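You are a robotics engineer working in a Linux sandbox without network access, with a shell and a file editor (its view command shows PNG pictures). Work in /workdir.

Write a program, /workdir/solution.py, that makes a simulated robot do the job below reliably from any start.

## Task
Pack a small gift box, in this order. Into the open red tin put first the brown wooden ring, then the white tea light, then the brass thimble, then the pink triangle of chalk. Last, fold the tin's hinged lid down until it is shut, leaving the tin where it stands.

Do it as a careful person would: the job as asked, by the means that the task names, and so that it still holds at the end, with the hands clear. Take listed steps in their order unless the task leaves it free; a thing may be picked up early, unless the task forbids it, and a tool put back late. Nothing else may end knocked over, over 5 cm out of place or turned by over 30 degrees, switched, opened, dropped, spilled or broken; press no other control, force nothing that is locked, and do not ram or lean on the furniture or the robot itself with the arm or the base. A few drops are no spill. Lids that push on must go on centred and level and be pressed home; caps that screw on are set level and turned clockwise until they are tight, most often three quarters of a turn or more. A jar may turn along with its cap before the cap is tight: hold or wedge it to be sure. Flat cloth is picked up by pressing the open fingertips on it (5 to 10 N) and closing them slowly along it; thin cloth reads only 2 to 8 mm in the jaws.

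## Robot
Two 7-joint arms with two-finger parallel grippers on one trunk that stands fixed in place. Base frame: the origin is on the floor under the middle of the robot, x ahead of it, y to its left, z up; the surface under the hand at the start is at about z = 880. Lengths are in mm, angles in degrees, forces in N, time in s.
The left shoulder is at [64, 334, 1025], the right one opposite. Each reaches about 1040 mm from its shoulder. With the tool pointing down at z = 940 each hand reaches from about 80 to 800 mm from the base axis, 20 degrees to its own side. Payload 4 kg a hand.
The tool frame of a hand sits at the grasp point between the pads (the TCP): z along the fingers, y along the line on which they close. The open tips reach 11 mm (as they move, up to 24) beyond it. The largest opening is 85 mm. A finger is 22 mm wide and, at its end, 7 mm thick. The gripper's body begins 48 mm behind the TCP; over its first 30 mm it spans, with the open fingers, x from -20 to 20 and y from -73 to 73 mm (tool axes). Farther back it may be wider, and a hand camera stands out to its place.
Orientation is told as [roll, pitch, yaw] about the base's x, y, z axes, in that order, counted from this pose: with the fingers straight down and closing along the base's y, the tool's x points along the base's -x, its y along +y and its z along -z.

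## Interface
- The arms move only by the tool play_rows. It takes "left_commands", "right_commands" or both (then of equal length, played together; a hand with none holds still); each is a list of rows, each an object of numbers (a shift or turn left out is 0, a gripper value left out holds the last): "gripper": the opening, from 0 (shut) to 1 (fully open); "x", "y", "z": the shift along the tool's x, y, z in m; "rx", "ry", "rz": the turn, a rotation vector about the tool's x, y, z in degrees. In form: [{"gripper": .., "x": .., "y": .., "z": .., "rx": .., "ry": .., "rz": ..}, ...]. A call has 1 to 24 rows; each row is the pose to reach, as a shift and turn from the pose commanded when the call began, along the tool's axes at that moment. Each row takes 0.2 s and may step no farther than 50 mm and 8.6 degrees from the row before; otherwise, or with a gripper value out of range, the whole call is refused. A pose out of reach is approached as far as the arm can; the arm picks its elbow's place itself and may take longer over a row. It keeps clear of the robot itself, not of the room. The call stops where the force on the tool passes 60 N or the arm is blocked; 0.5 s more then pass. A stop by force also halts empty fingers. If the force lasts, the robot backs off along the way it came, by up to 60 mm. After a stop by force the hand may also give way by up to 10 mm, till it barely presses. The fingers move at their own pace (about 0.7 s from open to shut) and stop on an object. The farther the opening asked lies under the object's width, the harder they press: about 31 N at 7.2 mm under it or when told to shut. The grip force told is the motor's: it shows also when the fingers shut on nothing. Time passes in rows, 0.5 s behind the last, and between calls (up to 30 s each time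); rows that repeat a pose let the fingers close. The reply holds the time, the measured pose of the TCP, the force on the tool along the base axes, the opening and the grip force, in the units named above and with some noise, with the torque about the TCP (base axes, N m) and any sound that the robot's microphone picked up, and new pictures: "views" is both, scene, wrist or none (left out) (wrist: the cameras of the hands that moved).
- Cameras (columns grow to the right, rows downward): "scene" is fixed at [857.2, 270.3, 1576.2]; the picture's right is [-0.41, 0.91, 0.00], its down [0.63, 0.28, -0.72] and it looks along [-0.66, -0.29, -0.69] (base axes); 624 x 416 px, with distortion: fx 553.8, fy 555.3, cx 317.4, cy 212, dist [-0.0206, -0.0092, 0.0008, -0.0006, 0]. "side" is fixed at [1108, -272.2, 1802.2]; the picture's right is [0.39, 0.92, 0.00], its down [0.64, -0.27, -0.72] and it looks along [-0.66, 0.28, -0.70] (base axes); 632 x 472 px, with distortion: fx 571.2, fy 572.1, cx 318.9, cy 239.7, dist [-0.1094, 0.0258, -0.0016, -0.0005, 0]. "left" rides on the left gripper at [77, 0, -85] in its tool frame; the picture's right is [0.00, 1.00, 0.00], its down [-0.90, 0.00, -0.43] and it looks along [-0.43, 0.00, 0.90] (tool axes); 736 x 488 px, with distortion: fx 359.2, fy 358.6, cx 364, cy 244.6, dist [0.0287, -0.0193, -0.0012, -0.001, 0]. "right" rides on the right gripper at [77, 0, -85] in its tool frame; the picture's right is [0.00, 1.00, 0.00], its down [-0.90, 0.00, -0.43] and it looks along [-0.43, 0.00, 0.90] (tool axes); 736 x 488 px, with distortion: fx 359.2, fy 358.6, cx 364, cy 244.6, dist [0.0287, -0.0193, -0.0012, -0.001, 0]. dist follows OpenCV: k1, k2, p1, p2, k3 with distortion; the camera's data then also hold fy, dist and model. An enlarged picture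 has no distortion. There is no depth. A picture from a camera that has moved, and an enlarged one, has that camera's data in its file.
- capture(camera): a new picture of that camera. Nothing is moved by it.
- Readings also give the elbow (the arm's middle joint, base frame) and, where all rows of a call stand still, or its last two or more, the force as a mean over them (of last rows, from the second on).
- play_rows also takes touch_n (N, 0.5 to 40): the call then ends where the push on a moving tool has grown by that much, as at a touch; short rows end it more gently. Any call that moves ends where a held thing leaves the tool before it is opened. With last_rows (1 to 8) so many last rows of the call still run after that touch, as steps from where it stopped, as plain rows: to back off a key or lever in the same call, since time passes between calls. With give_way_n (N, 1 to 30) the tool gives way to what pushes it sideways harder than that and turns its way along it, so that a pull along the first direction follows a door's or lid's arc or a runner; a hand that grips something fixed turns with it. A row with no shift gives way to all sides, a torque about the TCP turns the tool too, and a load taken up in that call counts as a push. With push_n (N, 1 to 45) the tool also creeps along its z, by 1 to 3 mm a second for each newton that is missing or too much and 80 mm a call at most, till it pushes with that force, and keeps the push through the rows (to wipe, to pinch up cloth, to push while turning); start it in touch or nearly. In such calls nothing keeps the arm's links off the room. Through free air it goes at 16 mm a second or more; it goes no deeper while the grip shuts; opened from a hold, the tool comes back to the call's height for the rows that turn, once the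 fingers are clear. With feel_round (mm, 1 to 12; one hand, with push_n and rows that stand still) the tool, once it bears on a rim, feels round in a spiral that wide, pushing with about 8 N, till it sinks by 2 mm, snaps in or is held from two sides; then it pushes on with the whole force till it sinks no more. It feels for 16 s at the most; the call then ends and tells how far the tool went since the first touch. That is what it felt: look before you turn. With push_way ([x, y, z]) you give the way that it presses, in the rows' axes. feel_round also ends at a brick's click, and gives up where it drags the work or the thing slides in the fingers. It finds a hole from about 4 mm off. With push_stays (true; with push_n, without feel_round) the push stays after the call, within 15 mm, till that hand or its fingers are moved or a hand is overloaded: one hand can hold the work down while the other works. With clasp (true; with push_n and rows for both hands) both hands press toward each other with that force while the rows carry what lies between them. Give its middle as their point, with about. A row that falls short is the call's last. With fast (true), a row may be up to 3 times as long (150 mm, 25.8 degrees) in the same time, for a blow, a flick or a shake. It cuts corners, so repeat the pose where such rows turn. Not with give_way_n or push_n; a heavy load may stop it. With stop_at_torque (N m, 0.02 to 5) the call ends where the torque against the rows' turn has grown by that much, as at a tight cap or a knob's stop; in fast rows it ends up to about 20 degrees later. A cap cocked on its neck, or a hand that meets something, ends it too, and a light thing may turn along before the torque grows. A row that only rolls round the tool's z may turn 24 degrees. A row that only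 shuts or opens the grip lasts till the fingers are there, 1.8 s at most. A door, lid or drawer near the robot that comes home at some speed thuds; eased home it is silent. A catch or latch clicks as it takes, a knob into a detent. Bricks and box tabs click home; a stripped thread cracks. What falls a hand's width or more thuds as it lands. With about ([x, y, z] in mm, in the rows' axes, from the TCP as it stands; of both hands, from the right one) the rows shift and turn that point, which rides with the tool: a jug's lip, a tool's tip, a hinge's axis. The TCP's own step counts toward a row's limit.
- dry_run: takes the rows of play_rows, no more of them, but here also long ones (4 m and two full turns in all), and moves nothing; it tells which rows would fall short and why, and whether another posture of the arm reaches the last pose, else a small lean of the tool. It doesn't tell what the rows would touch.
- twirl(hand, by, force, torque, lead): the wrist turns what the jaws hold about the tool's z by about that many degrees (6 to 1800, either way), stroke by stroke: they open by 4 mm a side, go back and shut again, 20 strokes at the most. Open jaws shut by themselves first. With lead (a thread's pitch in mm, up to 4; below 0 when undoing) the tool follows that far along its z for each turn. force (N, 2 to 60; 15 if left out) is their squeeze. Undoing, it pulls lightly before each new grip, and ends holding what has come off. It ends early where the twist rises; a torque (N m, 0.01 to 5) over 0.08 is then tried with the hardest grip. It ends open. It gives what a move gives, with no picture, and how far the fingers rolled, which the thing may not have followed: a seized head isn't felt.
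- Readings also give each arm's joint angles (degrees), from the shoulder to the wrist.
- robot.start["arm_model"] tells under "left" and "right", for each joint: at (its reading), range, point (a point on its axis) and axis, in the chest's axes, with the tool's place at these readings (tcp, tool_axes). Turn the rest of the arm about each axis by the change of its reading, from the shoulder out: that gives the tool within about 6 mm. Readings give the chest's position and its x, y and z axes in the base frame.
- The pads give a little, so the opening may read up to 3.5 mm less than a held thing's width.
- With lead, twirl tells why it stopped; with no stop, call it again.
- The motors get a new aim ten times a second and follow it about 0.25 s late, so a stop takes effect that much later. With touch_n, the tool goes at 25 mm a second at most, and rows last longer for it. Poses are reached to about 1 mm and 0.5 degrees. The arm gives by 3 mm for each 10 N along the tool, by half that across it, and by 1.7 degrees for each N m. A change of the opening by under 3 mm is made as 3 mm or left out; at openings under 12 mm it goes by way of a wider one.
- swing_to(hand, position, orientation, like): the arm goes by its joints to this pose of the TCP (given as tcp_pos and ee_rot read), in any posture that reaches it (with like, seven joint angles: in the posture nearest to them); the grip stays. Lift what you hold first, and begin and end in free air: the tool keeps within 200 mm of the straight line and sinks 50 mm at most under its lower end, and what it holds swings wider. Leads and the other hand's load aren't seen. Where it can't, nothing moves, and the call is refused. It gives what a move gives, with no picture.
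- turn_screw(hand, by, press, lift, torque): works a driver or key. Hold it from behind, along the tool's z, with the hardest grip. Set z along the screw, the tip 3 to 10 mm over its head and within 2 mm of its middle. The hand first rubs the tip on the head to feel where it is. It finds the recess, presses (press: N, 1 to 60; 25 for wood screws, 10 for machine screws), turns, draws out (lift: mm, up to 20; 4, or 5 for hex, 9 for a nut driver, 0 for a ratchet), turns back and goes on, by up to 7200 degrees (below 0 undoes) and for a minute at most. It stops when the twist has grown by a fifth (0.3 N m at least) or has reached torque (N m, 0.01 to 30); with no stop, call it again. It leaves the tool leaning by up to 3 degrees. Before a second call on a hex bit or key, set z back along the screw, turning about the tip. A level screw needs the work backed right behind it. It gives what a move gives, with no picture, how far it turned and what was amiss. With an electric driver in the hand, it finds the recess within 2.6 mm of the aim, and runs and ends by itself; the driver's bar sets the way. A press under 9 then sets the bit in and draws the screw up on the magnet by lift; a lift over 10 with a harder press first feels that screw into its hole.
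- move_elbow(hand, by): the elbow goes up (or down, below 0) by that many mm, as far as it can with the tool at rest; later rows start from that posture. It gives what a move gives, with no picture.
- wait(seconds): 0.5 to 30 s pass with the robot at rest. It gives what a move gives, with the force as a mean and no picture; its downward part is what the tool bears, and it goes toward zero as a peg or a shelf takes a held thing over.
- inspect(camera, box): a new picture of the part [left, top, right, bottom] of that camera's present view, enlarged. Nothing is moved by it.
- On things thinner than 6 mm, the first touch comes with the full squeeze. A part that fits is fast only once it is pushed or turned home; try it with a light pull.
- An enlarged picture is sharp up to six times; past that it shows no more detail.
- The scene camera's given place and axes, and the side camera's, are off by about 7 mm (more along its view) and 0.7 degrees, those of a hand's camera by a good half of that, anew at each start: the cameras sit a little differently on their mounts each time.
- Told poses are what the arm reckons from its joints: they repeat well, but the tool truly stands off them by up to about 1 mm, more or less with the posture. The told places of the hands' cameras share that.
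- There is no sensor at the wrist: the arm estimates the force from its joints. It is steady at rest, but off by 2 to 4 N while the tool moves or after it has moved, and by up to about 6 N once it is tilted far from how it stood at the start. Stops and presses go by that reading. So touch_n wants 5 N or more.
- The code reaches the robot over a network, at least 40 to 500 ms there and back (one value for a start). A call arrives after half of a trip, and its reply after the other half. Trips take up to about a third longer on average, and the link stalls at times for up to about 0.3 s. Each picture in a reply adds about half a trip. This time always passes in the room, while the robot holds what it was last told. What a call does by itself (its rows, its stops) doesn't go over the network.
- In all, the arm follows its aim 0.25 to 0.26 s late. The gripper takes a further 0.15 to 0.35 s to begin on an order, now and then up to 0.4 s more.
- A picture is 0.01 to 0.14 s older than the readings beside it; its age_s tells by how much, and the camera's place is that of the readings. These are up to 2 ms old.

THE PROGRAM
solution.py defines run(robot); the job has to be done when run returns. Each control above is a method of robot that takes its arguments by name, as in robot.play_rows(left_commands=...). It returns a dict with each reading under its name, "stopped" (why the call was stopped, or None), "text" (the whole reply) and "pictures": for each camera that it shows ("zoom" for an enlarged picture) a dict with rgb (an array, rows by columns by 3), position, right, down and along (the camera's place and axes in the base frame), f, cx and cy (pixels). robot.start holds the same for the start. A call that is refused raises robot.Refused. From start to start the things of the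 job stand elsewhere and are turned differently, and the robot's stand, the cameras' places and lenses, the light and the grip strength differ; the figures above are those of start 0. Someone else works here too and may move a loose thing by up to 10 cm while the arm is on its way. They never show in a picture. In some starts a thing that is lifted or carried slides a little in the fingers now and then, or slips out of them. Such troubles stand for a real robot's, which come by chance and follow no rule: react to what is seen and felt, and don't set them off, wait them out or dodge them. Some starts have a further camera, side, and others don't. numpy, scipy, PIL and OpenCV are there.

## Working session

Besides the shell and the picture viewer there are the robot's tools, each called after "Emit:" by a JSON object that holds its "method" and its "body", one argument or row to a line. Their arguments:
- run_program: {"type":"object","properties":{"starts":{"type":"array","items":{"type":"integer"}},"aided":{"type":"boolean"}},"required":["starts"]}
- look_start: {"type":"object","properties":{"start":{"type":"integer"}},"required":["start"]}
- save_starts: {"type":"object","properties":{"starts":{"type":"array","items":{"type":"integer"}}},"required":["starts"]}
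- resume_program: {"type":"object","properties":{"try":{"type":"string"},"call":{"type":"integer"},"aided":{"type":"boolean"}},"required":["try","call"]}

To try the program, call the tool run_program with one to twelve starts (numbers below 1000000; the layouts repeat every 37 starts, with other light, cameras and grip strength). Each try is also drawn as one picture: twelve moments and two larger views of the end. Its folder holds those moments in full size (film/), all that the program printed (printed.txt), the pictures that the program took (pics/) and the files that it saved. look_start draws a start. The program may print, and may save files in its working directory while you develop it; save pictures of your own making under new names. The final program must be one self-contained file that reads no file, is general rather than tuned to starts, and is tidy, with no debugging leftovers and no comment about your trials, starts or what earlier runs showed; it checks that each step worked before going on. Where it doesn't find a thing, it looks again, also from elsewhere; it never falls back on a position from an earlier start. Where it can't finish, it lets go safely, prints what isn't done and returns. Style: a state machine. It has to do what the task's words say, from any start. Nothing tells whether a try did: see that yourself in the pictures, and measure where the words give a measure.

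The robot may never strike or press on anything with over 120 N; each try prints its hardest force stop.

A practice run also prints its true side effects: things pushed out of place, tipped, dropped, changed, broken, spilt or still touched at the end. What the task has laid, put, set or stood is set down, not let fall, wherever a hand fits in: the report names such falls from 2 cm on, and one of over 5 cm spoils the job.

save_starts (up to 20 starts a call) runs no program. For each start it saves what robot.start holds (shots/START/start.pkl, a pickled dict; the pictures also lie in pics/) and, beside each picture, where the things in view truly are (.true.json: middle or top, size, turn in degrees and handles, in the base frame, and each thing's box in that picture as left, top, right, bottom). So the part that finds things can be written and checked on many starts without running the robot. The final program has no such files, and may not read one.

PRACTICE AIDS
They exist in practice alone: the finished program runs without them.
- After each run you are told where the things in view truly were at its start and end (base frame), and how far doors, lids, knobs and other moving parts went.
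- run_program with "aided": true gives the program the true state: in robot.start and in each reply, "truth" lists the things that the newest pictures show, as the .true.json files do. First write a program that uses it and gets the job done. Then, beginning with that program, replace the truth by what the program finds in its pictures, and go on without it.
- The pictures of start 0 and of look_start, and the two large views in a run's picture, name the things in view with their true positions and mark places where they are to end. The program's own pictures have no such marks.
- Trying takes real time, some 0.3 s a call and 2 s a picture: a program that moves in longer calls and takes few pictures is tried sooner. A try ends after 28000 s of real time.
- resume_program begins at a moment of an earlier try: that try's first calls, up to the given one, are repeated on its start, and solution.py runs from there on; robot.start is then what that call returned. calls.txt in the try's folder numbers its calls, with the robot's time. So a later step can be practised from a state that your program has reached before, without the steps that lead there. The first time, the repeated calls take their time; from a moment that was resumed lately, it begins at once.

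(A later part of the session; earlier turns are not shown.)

View /tmp/m840371.png

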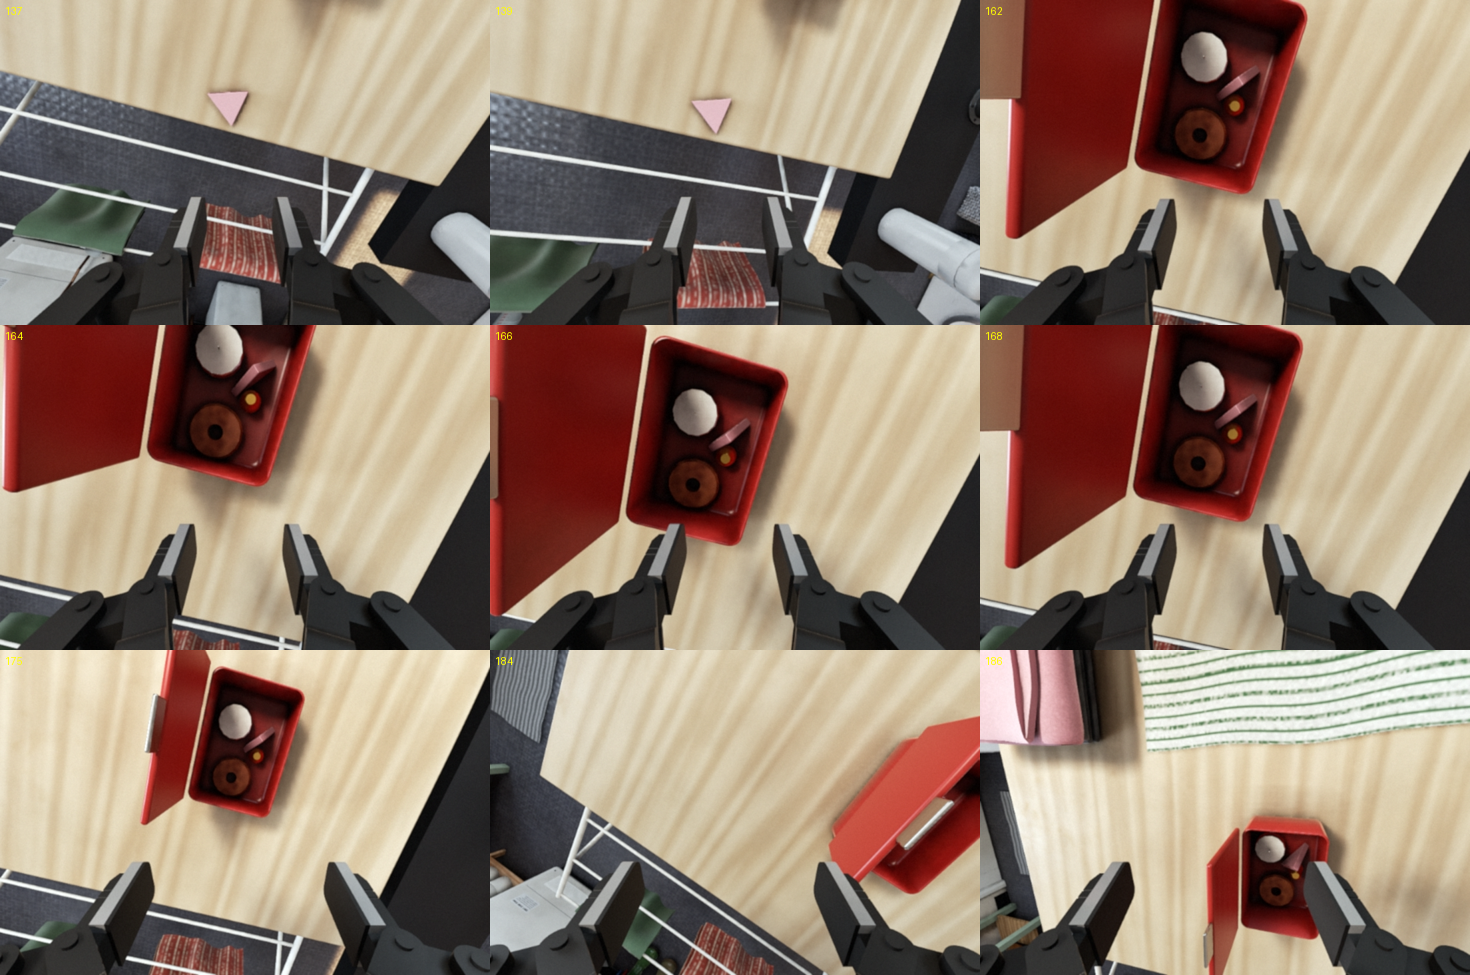

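Emit:
{"method": "run_program", "body": {
  "starts": [667707,593220,128894,744729,33091,550588,516328,187689,602312,57449,708681,80811],
  "aided": false
}}

```text
start 667707: the program ran to its end; ended at 245 s after 132 calls; force stops 0; side effects: none; picture: runs/048_start667707/film.png
truly, at the start (base frame, mm): cedar ring middle [277.0, -65.0, 885.0], turned -176.0 degrees; red hinged tin top [500.0, -100.0, 884.0], turned -90.0 degrees; tea light middle [458.0, 102.0, 887.0], turned 4.0 degrees; thimble middle [404.0, -101.0, 890.0], turned -28.0 degrees; tailors chalk middle [408.0, -180.0, 883.0], turned -102.0 degrees; red hinged tin lid middle [551.0, -100.0, 988.0], turned to 92.0 degrees (shut 0.0, open 105.0); red hinged tin middle [500.0, -100.0, 910.0], turned -90.0 degrees; striped tea towel middle [500.0, -410.0, 881.0], its own corners [[720.0, -546.0, 881.0], [691.0, -246.0, 881.0], [289.0, -280.0, 881.0], [318.0, -580.0, 881.0]], 100% lying open
truly, at the end (base frame, mm): cedar ring middle [486.0, -61.0, 889.0], turned 23.0 degrees; red hinged tin top [500.0, -99.0, 884.0], turned -90.0 degrees; tea light middle [519.0, -119.0, 891.0], turned -85.0 degrees; thimble middle [529.0, -72.0, 894.0], turned -88.0 degrees; tailors chalk middle [492.0, -135.0, 887.0], turned -118.0 degrees; red hinged tin lid middle [499.0, -99.0, 943.0], turned to -0.0 degrees (shut 0.0, open 105.0); ironing press plug middle [305.0, -660.0, 928.0], turned 90.0 degrees; striped tea towel middle [500.0, -410.0, 881.0], its own corners [[720.0, -546.0, 881.0], [691.0, -246.0, 881.0], [289.0, -280.0, 881.0], [318.0, -580.0, 881.0]], 100% lying open
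truly, parts that move: red hinged tin lid turns from 0 (shut) to 105 (open) degrees: 92 at the start, -0 to 92 on the way, -0 at the end
All four things are in the tin, and its lid is shut.

start 593220: the program ran to its end; ended at 237 s after 132 calls; force stops 0; side effects: none; picture: runs/048_start593220/film.png
truly, at the start (base frame, mm): cedar ring middle [352.0, -40.0, 885.0], turned -73.0 degrees; red hinged tin top [450.0, 0.0, 884.0], turned -90.0 degrees; tea light middle [514.0, 153.0, 887.0], turned -138.0 degrees; thimble middle [417.0, 159.0, 890.0], turned -103.0 degrees; tailors chalk middle [267.0, -75.0, 883.0], turned 144.0 degrees; red hinged tin lid middle [501.0, 0.0, 988.0], turned to 92.0 degrees (shut 0.0, open 105.0); red hinged tin middle [450.0, 0.0, 910.0], turned -90.0 degrees; striped tea towel middle [449.0, -310.0, 881.0], its own corners [[669.0, -446.0, 881.0], [641.0, -146.0, 881.0], [239.0, -180.0, 881.0], [268.0, -480.0, 881.0]], 100% lying open
truly, at the end (base frame, mm): cedar ring middle [435.0, 36.0, 889.0], turned 78.0 degrees; tea light middle [466.0, -21.0, 891.0], turned 93.0 degrees; thimble middle [477.0, 27.0, 894.0], turned -173.0 degrees; tailors chalk middle [427.0, -38.0, 887.0], turned 118.0 degrees; red hinged tin lid middle [449.0, 0.0, 943.0], turned to -0.0 degrees (shut 0.0, open 105.0); ironing press plug middle [255.0, -560.0, 928.0], turned 90.0 degrees; striped tea towel middle [449.0, -310.0, 881.0], its own corners [[669.0, -446.0, 881.0], [641.0, -146.0, 881.0], [239.0, -180.0, 881.0], [268.0, -480.0, 881.0]], 100% lying open; ironing press cord middle [497.0, -550.0, 895.0]
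truly, parts that move: red hinged tin lid turns from 0 (shut) to 105 (open) degrees: 92 at the start, -0 to 92 on the way, -0 at the end
All four things are in the tin, and its lid is shut.

start 128894: the program ran to its end; ended at 238 s after 133 calls; force stops 0; side effects: none; picture: runs/048_start128894/film.png
truly, at the start (base frame, mm): cedar ring middle [341.0, 119.0, 885.0], turned -91.0 degrees; red hinged tin top [500.0, 0.0, 884.0], turned -90.0 degrees; tea light middle [274.0, -33.0, 887.0], turned 93.0 degrees; thimble middle [512.0, 134.0, 890.0], turned 66.0 degrees; tailors chalk middle [399.0, -72.0, 883.0], turned -40.0 degrees; red hinged tin lid middle [551.0, 0.0, 988.0], turned to 92.0 degrees (shut 0.0, open 105.0); red hinged tin middle [500.0, 0.0, 910.0], turned -90.0 degrees; striped tea towel middle [500.0, -310.0, 881.0], its own corners [[720.0, -446.0, 881.0], [691.0, -146.0, 881.0], [289.0, -180.0, 881.0], [318.0, -480.0, 881.0]], 100% lying open
truly, at the end (base frame, mm): cedar ring middle [488.0, 40.0, 889.0], turned 134.0 degrees; tea light middle [516.0, -18.0, 891.0], turned 3.0 degrees; thimble middle [528.0, 30.0, 894.0], turned 64.0 degrees; tailors chalk middle [489.0, -33.0, 887.0], turned -118.0 degrees; red hinged tin lid middle [499.0, 2.0, 943.0], turned to -0.0 degrees (shut 0.0, open 105.0); ironing press plug middle [305.0, -560.0, 928.0], turned 90.0 degrees; striped tea towel middle [500.0, -310.0, 881.0], its own corners [[720.0, -446.0, 881.0], [691.0, -146.0, 881.0], [289.0, -180.0, 881.0], [318.0, -480.0, 881.0]], 100% lying open
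truly, parts that move: red hinged tin lid turns from 0 (shut) to 105 (open) degrees: 92 at the start, -0 to 92 on the way, -0 at the end
All four things are in the tin, and its lid is shut.

start 744729: the program ran to its end; ended at 279 s after 135 calls; force stops 0; side effects: none; picture: runs/048_start744729/film.png
truly, at the start (base frame, mm): cedar ring middle [394.0, -51.0, 885.0], turned 57.0 degrees; red hinged tin top [500.0, 0.0, 884.0], turned -90.0 degrees; tea light middle [400.0, 188.0, 887.0], turned 48.0 degrees; thimble middle [505.0, 115.0, 890.0], turned 61.0 degrees; tailors chalk middle [300.0, -58.0, 883.0], turned -24.0 degrees; red hinged tin lid middle [551.0, 0.0, 988.0], turned to 92.0 degrees (shut 0.0, open 105.0); red hinged tin middle [500.0, 0.0, 910.0], turned -90.0 degrees; striped tea towel middle [500.0, -310.0, 881.0], its own corners [[720.0, -446.0, 881.0], [691.0, -146.0, 881.0], [289.0, -180.0, 881.0], [318.0, -480.0, 881.0]], 100% lying open
truly, at the end (base frame, mm): cedar ring middle [486.0, 36.0, 889.0], turned -103.0 degrees; tea light middle [516.0, -20.0, 891.0], turned -80.0 degrees; thimble middle [529.0, 27.0, 894.0], turned -159.0 degrees; tailors chalk middle [491.0, -37.0, 887.0], turned -118.0 degrees; red hinged tin lid middle [499.0, 0.0, 943.0], turned to -0.0 degrees (shut 0.0, open 105.0); ironing press plug middle [305.0, -560.0, 928.0], turned 90.0 degrees; striped tea towel middle [500.0, -310.0, 881.0], its own corners [[720.0, -446.0, 881.0], [691.0, -146.0, 881.0], [289.0, -180.0, 881.0], [318.0, -480.0, 881.0]], 100% lying open
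truly, parts that move: red hinged tin lid turns from 0 (shut) to 105 (open) degrees: 92 at the start, -0 to 92 on the way, -0 at the end
All four things are in the tin, and its lid is shut.

start 33091: the program ran to its end; ended at 265 s after 133 calls; force stops 0; side effects: none; picture: runs/048_start33091/film.png
truly, at the start (base frame, mm): cedar ring middle [308.0, -5.0, 885.0], turned -152.0 degrees; red hinged tin top [500.0, -50.0, 884.0], turned -90.0 degrees; tea light middle [271.0, 125.0, 887.0], turned 92.0 degrees; thimble middle [384.0, -142.0, 890.0], turned 23.0 degrees; tailors chalk middle [608.0, 174.0, 883.0], turned -140.0 degrees; red hinged tin lid middle [551.0, -50.0, 988.0], turned to 92.0 degrees (shut 0.0, open 105.0); red hinged tin middle [500.0, -50.0, 910.0], turned -90.0 degrees; striped tea towel middle [500.0, -360.0, 881.0], its own corners [[720.0, -496.0, 881.0], [691.0, -196.0, 881.0], [289.0, -230.0, 881.0], [318.0, -530.0, 881.0]], 100% lying open
truly, at the end (base frame, mm): cedar ring middle [488.0, -11.0, 889.0], turned 26.0 degrees; red hinged tin top [500.0, -49.0, 884.0], turned -90.0 degrees; tea light middle [516.0, -70.0, 891.0], turned -28.0 degrees; thimble middle [527.0, -21.0, 894.0], turned -66.0 degrees; tailors chalk middle [477.0, -85.0, 887.0], turned 118.0 degrees; red hinged tin lid middle [499.0, -49.0, 943.0], turned to -0.0 degrees (shut 0.0, open 105.0); ironing press plug middle [305.0, -610.0, 928.0], turned 90.0 degrees; striped tea towel middle [500.0, -360.0, 881.0], its own corners [[720.0, -496.0, 881.0], [691.0, -196.0, 881.0], [289.0, -230.0, 881.0], [318.0, -530.0, 881.0]], 100% lying open
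truly, parts that move: red hinged tin lid turns from 0 (shut) to 105 (open) degrees: 92 at the start, -0 to 92 on the way, -0 at the end
All four things are in the tin, and its lid is shut.

start 550588: the program ran to its end; ended at 289 s after 160 calls; force stops 0; side effects: none; picture: runs/048_start550588/film.png
truly, at the start (base frame, mm): cedar ring middle [264.0, -96.0, 885.0], turned 38.0 degrees; red hinged tin top [450.0, -50.0, 884.0], turned -90.0 degrees; tea light middle [412.0, 112.0, 887.0], turned 99.0 degrees; thimble middle [473.0, 45.0, 890.0], turned -119.0 degrees; tailors chalk middle [233.0, 79.0, 883.0], turned 110.0 degrees; red hinged tin lid middle [501.0, -50.0, 988.0], turned to 92.0 degrees (shut 0.0, open 105.0); red hinged tin middle [450.0, -50.0, 910.0], turned -90.0 degrees; striped tea towel middle [450.0, -360.0, 881.0], its own corners [[670.0, -496.0, 881.0], [641.0, -196.0, 881.0], [239.0, -230.0, 881.0], [268.0, -530.0, 881.0]], 100% lying open; folded hand towel middle [788.0, -327.0, 966.0], its own corners [[709.0, -438.0, 985.0], [685.0, -427.0, 978.0], [881.0, -430.0, 963.0], [863.0, -435.0, 971.0]], 19% lying open; folded hand towel middle [787.0, -322.0, 932.0], turned 90.0 degrees
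truly, at the end (base frame, mm): cedar ring middle [434.0, -11.0, 889.0], turned -116.0 degrees; tea light middle [466.0, -70.0, 891.0], turned 14.0 degrees; thimble middle [476.0, -20.0, 894.0], turned -9.0 degrees; tailors chalk middle [434.0, -78.0, 887.0], turned 0.0 degrees; red hinged tin lid middle [449.0, -49.0, 943.0], turned to -0.0 degrees (shut 0.0, open 105.0); ironing press plug middle [255.0, -610.0, 928.0], turned 90.0 degrees; striped tea towel middle [450.0, -360.0, 881.0], its own corners [[670.0, -496.0, 881.0], [641.0, -196.0, 881.0], [239.0, -230.0, 881.0], [268.0, -530.0, 881.0]], 100% lying open; ironing press cord middle [497.0, -600.0, 895.0]
truly, parts that move: red hinged tin lid turns from 0 (shut) to 105 (open) degrees: 92 at the start, -0 to 92 on the way, -0 at the end
CARRY: the thing slipped out of the fingers
All four things are in the tin, and its lid is shut.

start 516328: the program ran to its end; ended at 246 s after 133 calls; force stops 0; side effects: none; picture: runs/048_start516328/film.png
truly, at the start (base frame, mm): cedar ring middle [394.0, -51.0, 885.0], turned 57.0 degrees; red hinged tin top [500.0, 0.0, 884.0], turned -90.0 degrees; tea light middle [400.0, 188.0, 887.0], turned 48.0 degrees; thimble middle [505.0, 115.0, 890.0], turned 61.0 degrees; tailors chalk middle [300.0, -59.0, 883.0], turned -24.0 degrees; red hinged tin lid middle [551.0, 0.0, 988.0], turned to 92.0 degrees (shut 0.0, open 105.0); red hinged tin middle [500.0, 0.0, 910.0], turned -90.0 degrees; striped tea towel middle [499.0, -310.0, 881.0], its own corners [[719.0, -446.0, 881.0], [691.0, -146.0, 881.0], [289.0, -180.0, 881.0], [318.0, -480.0, 881.0]], 100% lying open
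truly, at the end (base frame, mm): cedar ring middle [485.0, 36.0, 889.0], turned -121.0 degrees; red hinged tin top [500.0, 0.0, 884.0], turned -90.0 degrees; tea light middle [518.0, -21.0, 891.0], turned -80.0 degrees; thimble middle [529.0, 25.0, 894.0], turned -158.0 degrees; tailors chalk middle [492.0, -36.0, 887.0], turned -119.0 degrees; red hinged tin lid middle [499.0, 0.0, 943.0], turned to -0.0 degrees (shut 0.0, open 105.0); ironing press plug middle [305.0, -560.0, 928.0], turned 90.0 degrees; striped tea towel middle [499.0, -310.0, 881.0], its own corners [[719.0, -446.0, 881.0], [691.0, -146.0, 881.0], [289.0, -180.0, 881.0], [318.0, -480.0, 881.0]], 100% lying open
truly, parts that move: red hinged tin lid turns from 0 (shut) to 105 (open) degrees: 92 at the start, -0 to 92 on the way, -0 at the end
All four things are in the tin, and its lid is shut.

start 187689: the program ran to its end; ended at 242 s after 137 calls; force stops 0; side effects: none; picture: runs/048_start187689/film.png
truly, at the start (base frame, mm): cedar ring middle [335.0, 17.0, 885.0], turned 56.0 degrees; red hinged tin top [550.0, -50.0, 884.0], turned -90.0 degrees; tea light middle [420.0, 43.0, 887.0], turned 132.0 degrees; thimble middle [363.0, 137.0, 890.0], turned 138.0 degrees; tailors chalk middle [684.0, 101.0, 883.0], turned -87.0 degrees; red hinged tin lid middle [601.0, -50.0, 988.0], turned to 92.0 degrees (shut 0.0, open 105.0); red hinged tin middle [550.0, -50.0, 910.0], turned -90.0 degrees; striped tea towel middle [550.0, -360.0, 881.0], its own corners [[770.0, -496.0, 881.0], [741.0, -196.0, 881.0], [339.0, -230.0, 881.0], [368.0, -530.0, 881.0]], 100% lying open
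truly, at the end (base frame, mm): cedar ring middle [535.0, -12.0, 889.0], turned -109.0 degrees; red hinged tin top [551.0, -49.0, 884.0], turned -90.0 degrees; tea light middle [568.0, -69.0, 891.0], turned 2.0 degrees; thimble middle [580.0, -20.0, 894.0], turned 13.0 degrees; tailors chalk middle [541.0, -84.0, 887.0], turned -117.0 degrees; red hinged tin lid middle [549.0, -49.0, 943.0], turned to -0.0 degrees (shut 0.0, open 105.0); ironing press plug middle [355.0, -610.0, 928.0], turned 90.0 degrees
truly, parts that move: red hinged tin lid turns from 0 (shut) to 105 (open) degrees: 92 at the start, -0 to 92 on the way, -0 at the end
All four things are in the tin, and its lid is shut.

start 602312: the program ran to its end; ended at 259 s after 137 calls; force stops 0; side effects: none; picture: runs/048_start602312/film.png
truly, at the start (base frame, mm): cedar ring middle [312.0, -39.0, 885.0], turned -131.0 degrees; red hinged tin top [500.0, -50.0, 884.0], turned -90.0 degrees; tea light middle [519.0, 149.0, 887.0], turned 162.0 degrees; thimble middle [435.0, 52.0, 890.0], turned -62.0 degrees; tailors chalk middle [313.0, 167.0, 883.0], turned 110.0 degrees; red hinged tin lid middle [551.0, -50.0, 988.0], turned to 92.0 degrees (shut 0.0, open 105.0); red hinged tin middle [500.0, -50.0, 910.0], turned -90.0 degrees; striped tea towel middle [499.0, -360.0, 881.0], its own corners [[719.0, -496.0, 881.0], [691.0, -196.0, 881.0], [289.0, -230.0, 881.0], [318.0, -530.0, 881.0]], 100% lying open
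truly, at the end (base frame, mm): cedar ring middle [486.0, -11.0, 889.0], turned 66.0 degrees; red hinged tin top [500.0, -49.0, 884.0], turned -90.0 degrees; tea light middle [519.0, -69.0, 891.0], turned 97.0 degrees; thimble middle [527.0, -21.0, 894.0], turned -72.0 degrees; tailors chalk middle [487.0, -76.0, 887.0], turned 1.0 degrees; red hinged tin lid middle [499.0, -49.0, 943.0], turned to -0.0 degrees (shut 0.0, open 105.0); ironing press plug middle [305.0, -610.0, 928.0], turned 90.0 degrees; striped tea towel middle [499.0, -360.0, 881.0], its own corners [[719.0, -496.0, 881.0], [691.0, -196.0, 881.0], [289.0, -230.0, 881.0], [318.0, -530.0, 881.0]], 100% lying open
truly, parts that move: red hinged tin lid turns from 0 (shut) to 105 (open) degrees: 92 at the start, -0 to 92 on the way, -0 at the end
All four things are in the tin, and its lid is shut.

start 57449: the program ran to its end; ended at 254 s after 132 calls; force stops 0; side effects: none; picture: runs/048_start57449/film.png
truly, at the start (base frame, mm): cedar ring middle [335.0, 17.0, 885.0], turned 56.0 degrees; red hinged tin top [550.0, -50.0, 884.0], turned -90.0 degrees; tea light middle [420.0, 43.0, 887.0], turned 132.0 degrees; thimble middle [363.0, 137.0, 890.0], turned 138.0 degrees; tailors chalk middle [684.0, 100.0, 883.0], turned -87.0 degrees; red hinged tin lid middle [601.0, -50.0, 988.0], turned to 92.0 degrees (shut 0.0, open 105.0); red hinged tin middle [550.0, -50.0, 910.0], turned -90.0 degrees; striped tea towel middle [549.0, -360.0, 881.0], its own corners [[769.0, -496.0, 881.0], [741.0, -196.0, 881.0], [339.0, -230.0, 881.0], [368.0, -530.0, 881.0]], 100% lying open
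truly, at the end (base frame, mm): cedar ring middle [534.0, -13.0, 889.0], turned -109.0 degrees; red hinged tin top [550.0, -50.0, 884.0], turned -90.0 degrees; tea light middle [567.0, -70.0, 891.0], turned 2.0 degrees; thimble middle [578.0, -21.0, 894.0], turned 18.0 degrees; tailors chalk middle [540.0, -85.0, 887.0], turned -118.0 degrees; red hinged tin lid middle [549.0, -50.0, 943.0], turned to -0.0 degrees (shut 0.0, open 105.0); ironing press plug middle [355.0, -610.0, 928.0], turned 90.0 degrees
truly, parts that move: red hinged tin lid turns from 0 (shut) to 105 (open) degrees: 92 at the start, -0 to 92 on the way, -0 at the end
All four things are in the tin, and its lid is shut.

start 708681: the program ran to its end; ended at 363 s after 203 calls; force stops 0; side effects: none; picture: runs/048_start708681/film.png
truly, at the start (base frame, mm): cedar ring middle [346.0, -109.0, 885.0], turned 164.0 degrees; red hinged tin top [550.0, 0.0, 884.0], turned -90.0 degrees; tea light middle [340.0, 88.0, 887.0], turned 4.0 degrees; thimble middle [356.0, 38.0, 890.0], turned -83.0 degrees; tailors chalk middle [676.0, 131.0, 883.0], turned -179.0 degrees; red hinged tin lid middle [601.0, 0.0, 988.0], turned to 92.0 degrees (shut 0.0, open 105.0); red hinged tin middle [550.0, 0.0, 910.0], turned -90.0 degrees; striped tea towel middle [550.0, -310.0, 881.0], its own corners [[770.0, -446.0, 881.0], [741.0, -146.0, 881.0], [339.0, -180.0, 881.0], [368.0, -480.0, 881.0]], 100% lying open
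truly, at the end (base frame, mm): cedar ring middle [537.0, 39.0, 889.0], turned 14.0 degrees; tea light middle [569.0, -21.0, 891.0], turned -114.0 degrees; thimble middle [578.0, 28.0, 892.0], turned -173.0 degrees; tailors chalk middle [536.0, -25.0, 887.0], turned 0.0 degrees; red hinged tin lid middle [549.0, 1.0, 943.0], turned to -0.0 degrees (shut 0.0, open 105.0); ironing press plug middle [355.0, -560.0, 928.0], turned 90.0 degrees
truly, parts that move: red hinged tin lid turns from 0 (shut) to 105 (open) degrees: 92 at the start, -0 to 92 on the way, -0 at the end
CARRY: the thing slipped out of the fingers
CARRY: the thing slipped out of the fingers
CARRY: the thing slipped out of the fingers
CARRY: the thing slipped out of the fingers
All four things are in the tin, and its lid is shut.

start 80811: the program ran to its end; ended at 340 s after 171 calls; force stops 0; side effects: none; picture: runs/048_start80811/film.png
truly, at the start (base frame, mm): cedar ring middle [338.0, -142.0, 885.0], turned -119.0 degrees; red hinged tin top [550.0, -100.0, 884.0], turned -90.0 degrees; tea light middle [571.0, 106.0, 887.0], turned -122.0 degrees; thimble middle [335.0, -220.0, 890.0], turned 129.0 degrees; tailors chalk middle [356.0, 84.0, 883.0], turned 100.0 degrees; red hinged tin lid middle [601.0, -100.0, 988.0], turned to 92.0 degrees (shut 0.0, open 105.0); red hinged tin middle [550.0, -100.0, 910.0], turned -90.0 degrees
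truly, at the end (base frame, mm): cedar ring middle [534.0, -65.0, 889.0], turned 90.0 degrees; red hinged tin top [551.0, -101.0, 884.0], turned -90.0 degrees; tea light middle [566.0, -121.0, 891.0], turned 134.0 degrees; thimble middle [577.0, -73.0, 894.0], turned 79.0 degrees; tailors chalk middle [532.0, -129.0, 887.0], turned -1.0 degrees; red hinged tin lid middle [550.0, -101.0, 943.0], turned to -0.0 degrees (shut 0.0, open 105.0); ironing press plug middle [355.0, -660.0, 928.0], turned 90.0 degrees
truly, parts that move: red hinged tin lid turns from 0 (shut) to 105 (open) degrees: 92 at the start, -0 to 92 on the way, -0 at the end
CARRY: the thing slipped out of the fingers
CARRY: the thing slipped out of the fingers
All four things are in the tin, and its lid is shut.
```

View /workdir/runs/048_start708681/film.png

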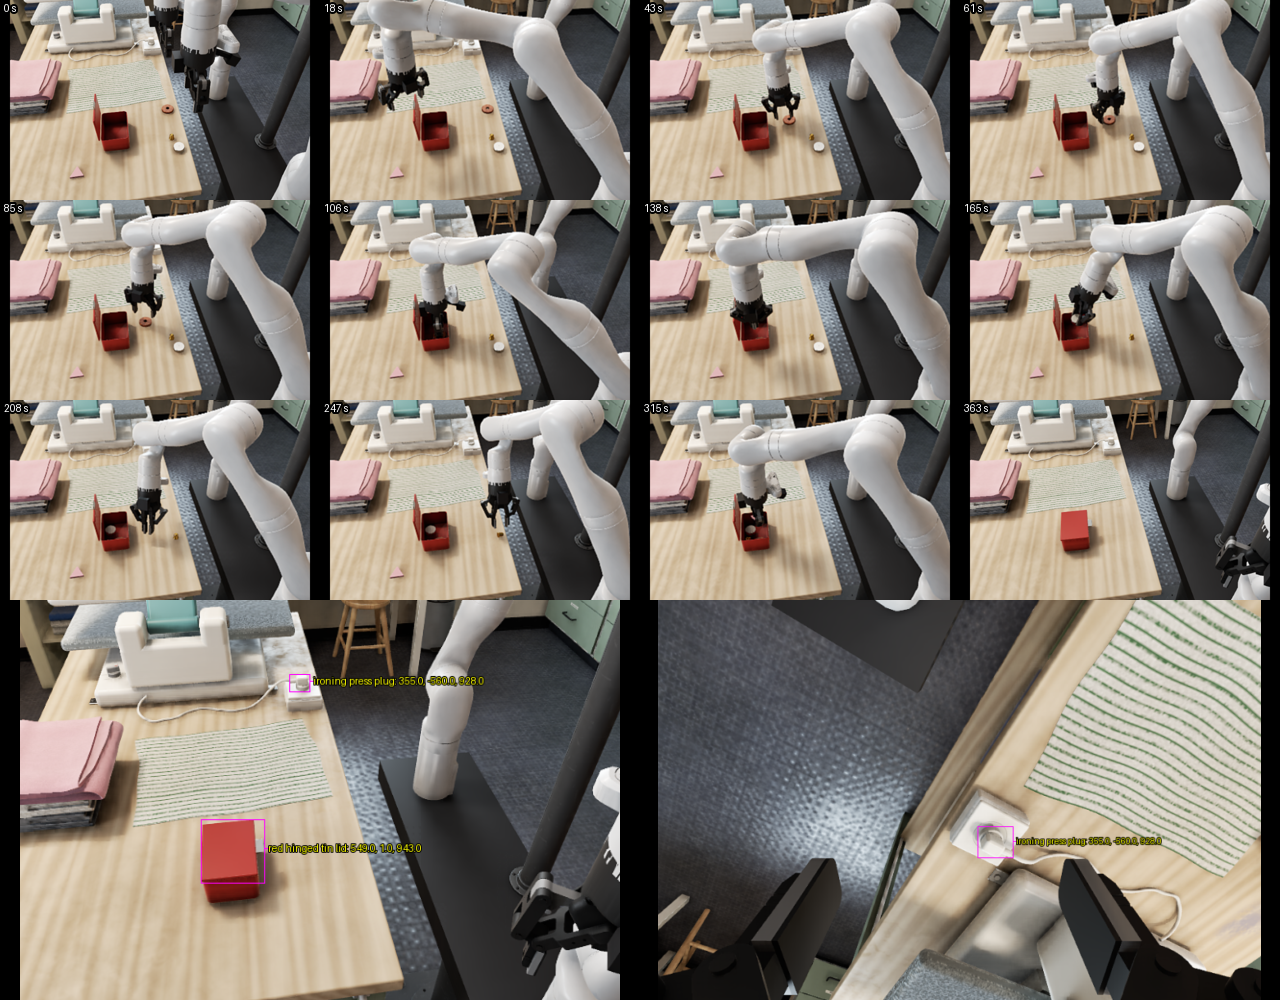

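```bash
cd /workdir; for d in runs/047_* runs/048_*; do echo "$d slips=$(grep -c slipped $d/printed.txt) same=$(cmp -s $d/solution.py solution.py && echo y || echo n) :: $(tail -1 $d/printed.txt | cut -c1-70)"; done; grep -nE "open\(|pickle|truth|imwrite|\.save\(|np\.load" solution.py; python3 -m py_compile solution.py && echo ok
```

```text
runs/047_start196825 slips=1 same=y :: All four things are in the tin, and its lid is shut.
runs/047_start199737 slips=0 same=y :: All four things are in the tin, and its lid is shut.
runs/047_start237602 slips=1 same=y :: All four things are in the tin, and its lid is shut.
runs/047_start377157 slips=0 same=y :: All four things are in the tin, and its lid is shut.
runs/047_start497402 slips=0 same=y :: All four things are in the tin, and its lid is shut.
runs/047_start693925 slips=0 same=y :: All four things are in the tin, and its lid is shut.
runs/047_start695203 slips=2 same=y :: All four things are in the tin, and its lid is shut.
runs/047_start714484 slips=0 same=y :: All four things are in the tin, and its lid is shut.
runs/047_start714492 slips=1 same=y :: All four things are in the tin, and its lid is shut.
runs/047_start840371 slips=2 same=y :: Not certain: the pink chalk was let go in the tin, and then seen neith
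runs/047_start941615 slips=0 same=y :: All four things are in the tin, and its lid is shut.
runs/047_start966522 slips=0 same=y :: All four things are in the tin, and its lid is shut.
runs/048_start128894 slips=0 same=y :: All four things are in the tin, and its lid is shut.
runs/048_start187689 slips=0 same=y :: All four things are in the tin, and its lid is shut.
runs/048_start33091 slips=0 same=y :: All four things are in the tin, and its lid is shut.
runs/048_start516328 slips=0 same=y :: All four things are in the tin, and its lid is shut.
runs/048_start550588 slips=1 same=y :: All four things are in the tin, and its lid is shut.
runs/048_start57449 slips=0 same=y :: All four things are in the tin, and its lid is shut.
runs/048_start593220 slips=0 same=y :: All four things are in the tin, and its lid is shut.
runs/048_start602312 slips=0 same=y :: All four things are in the tin, and its lid is shut.
runs/048_start667707 slips=0 same=y :: All four things are in the tin, and its lid is shut.
runs/048_start708681 slips=4 same=y :: All four things are in the tin, and its lid is shut.
runs/048_start744729 slips=0 same=y :: All four things are in the tin, and its lid is shut.
runs/048_start80811 slips=2 same=y :: All four things are in the tin, and its lid is shut.
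ok
```

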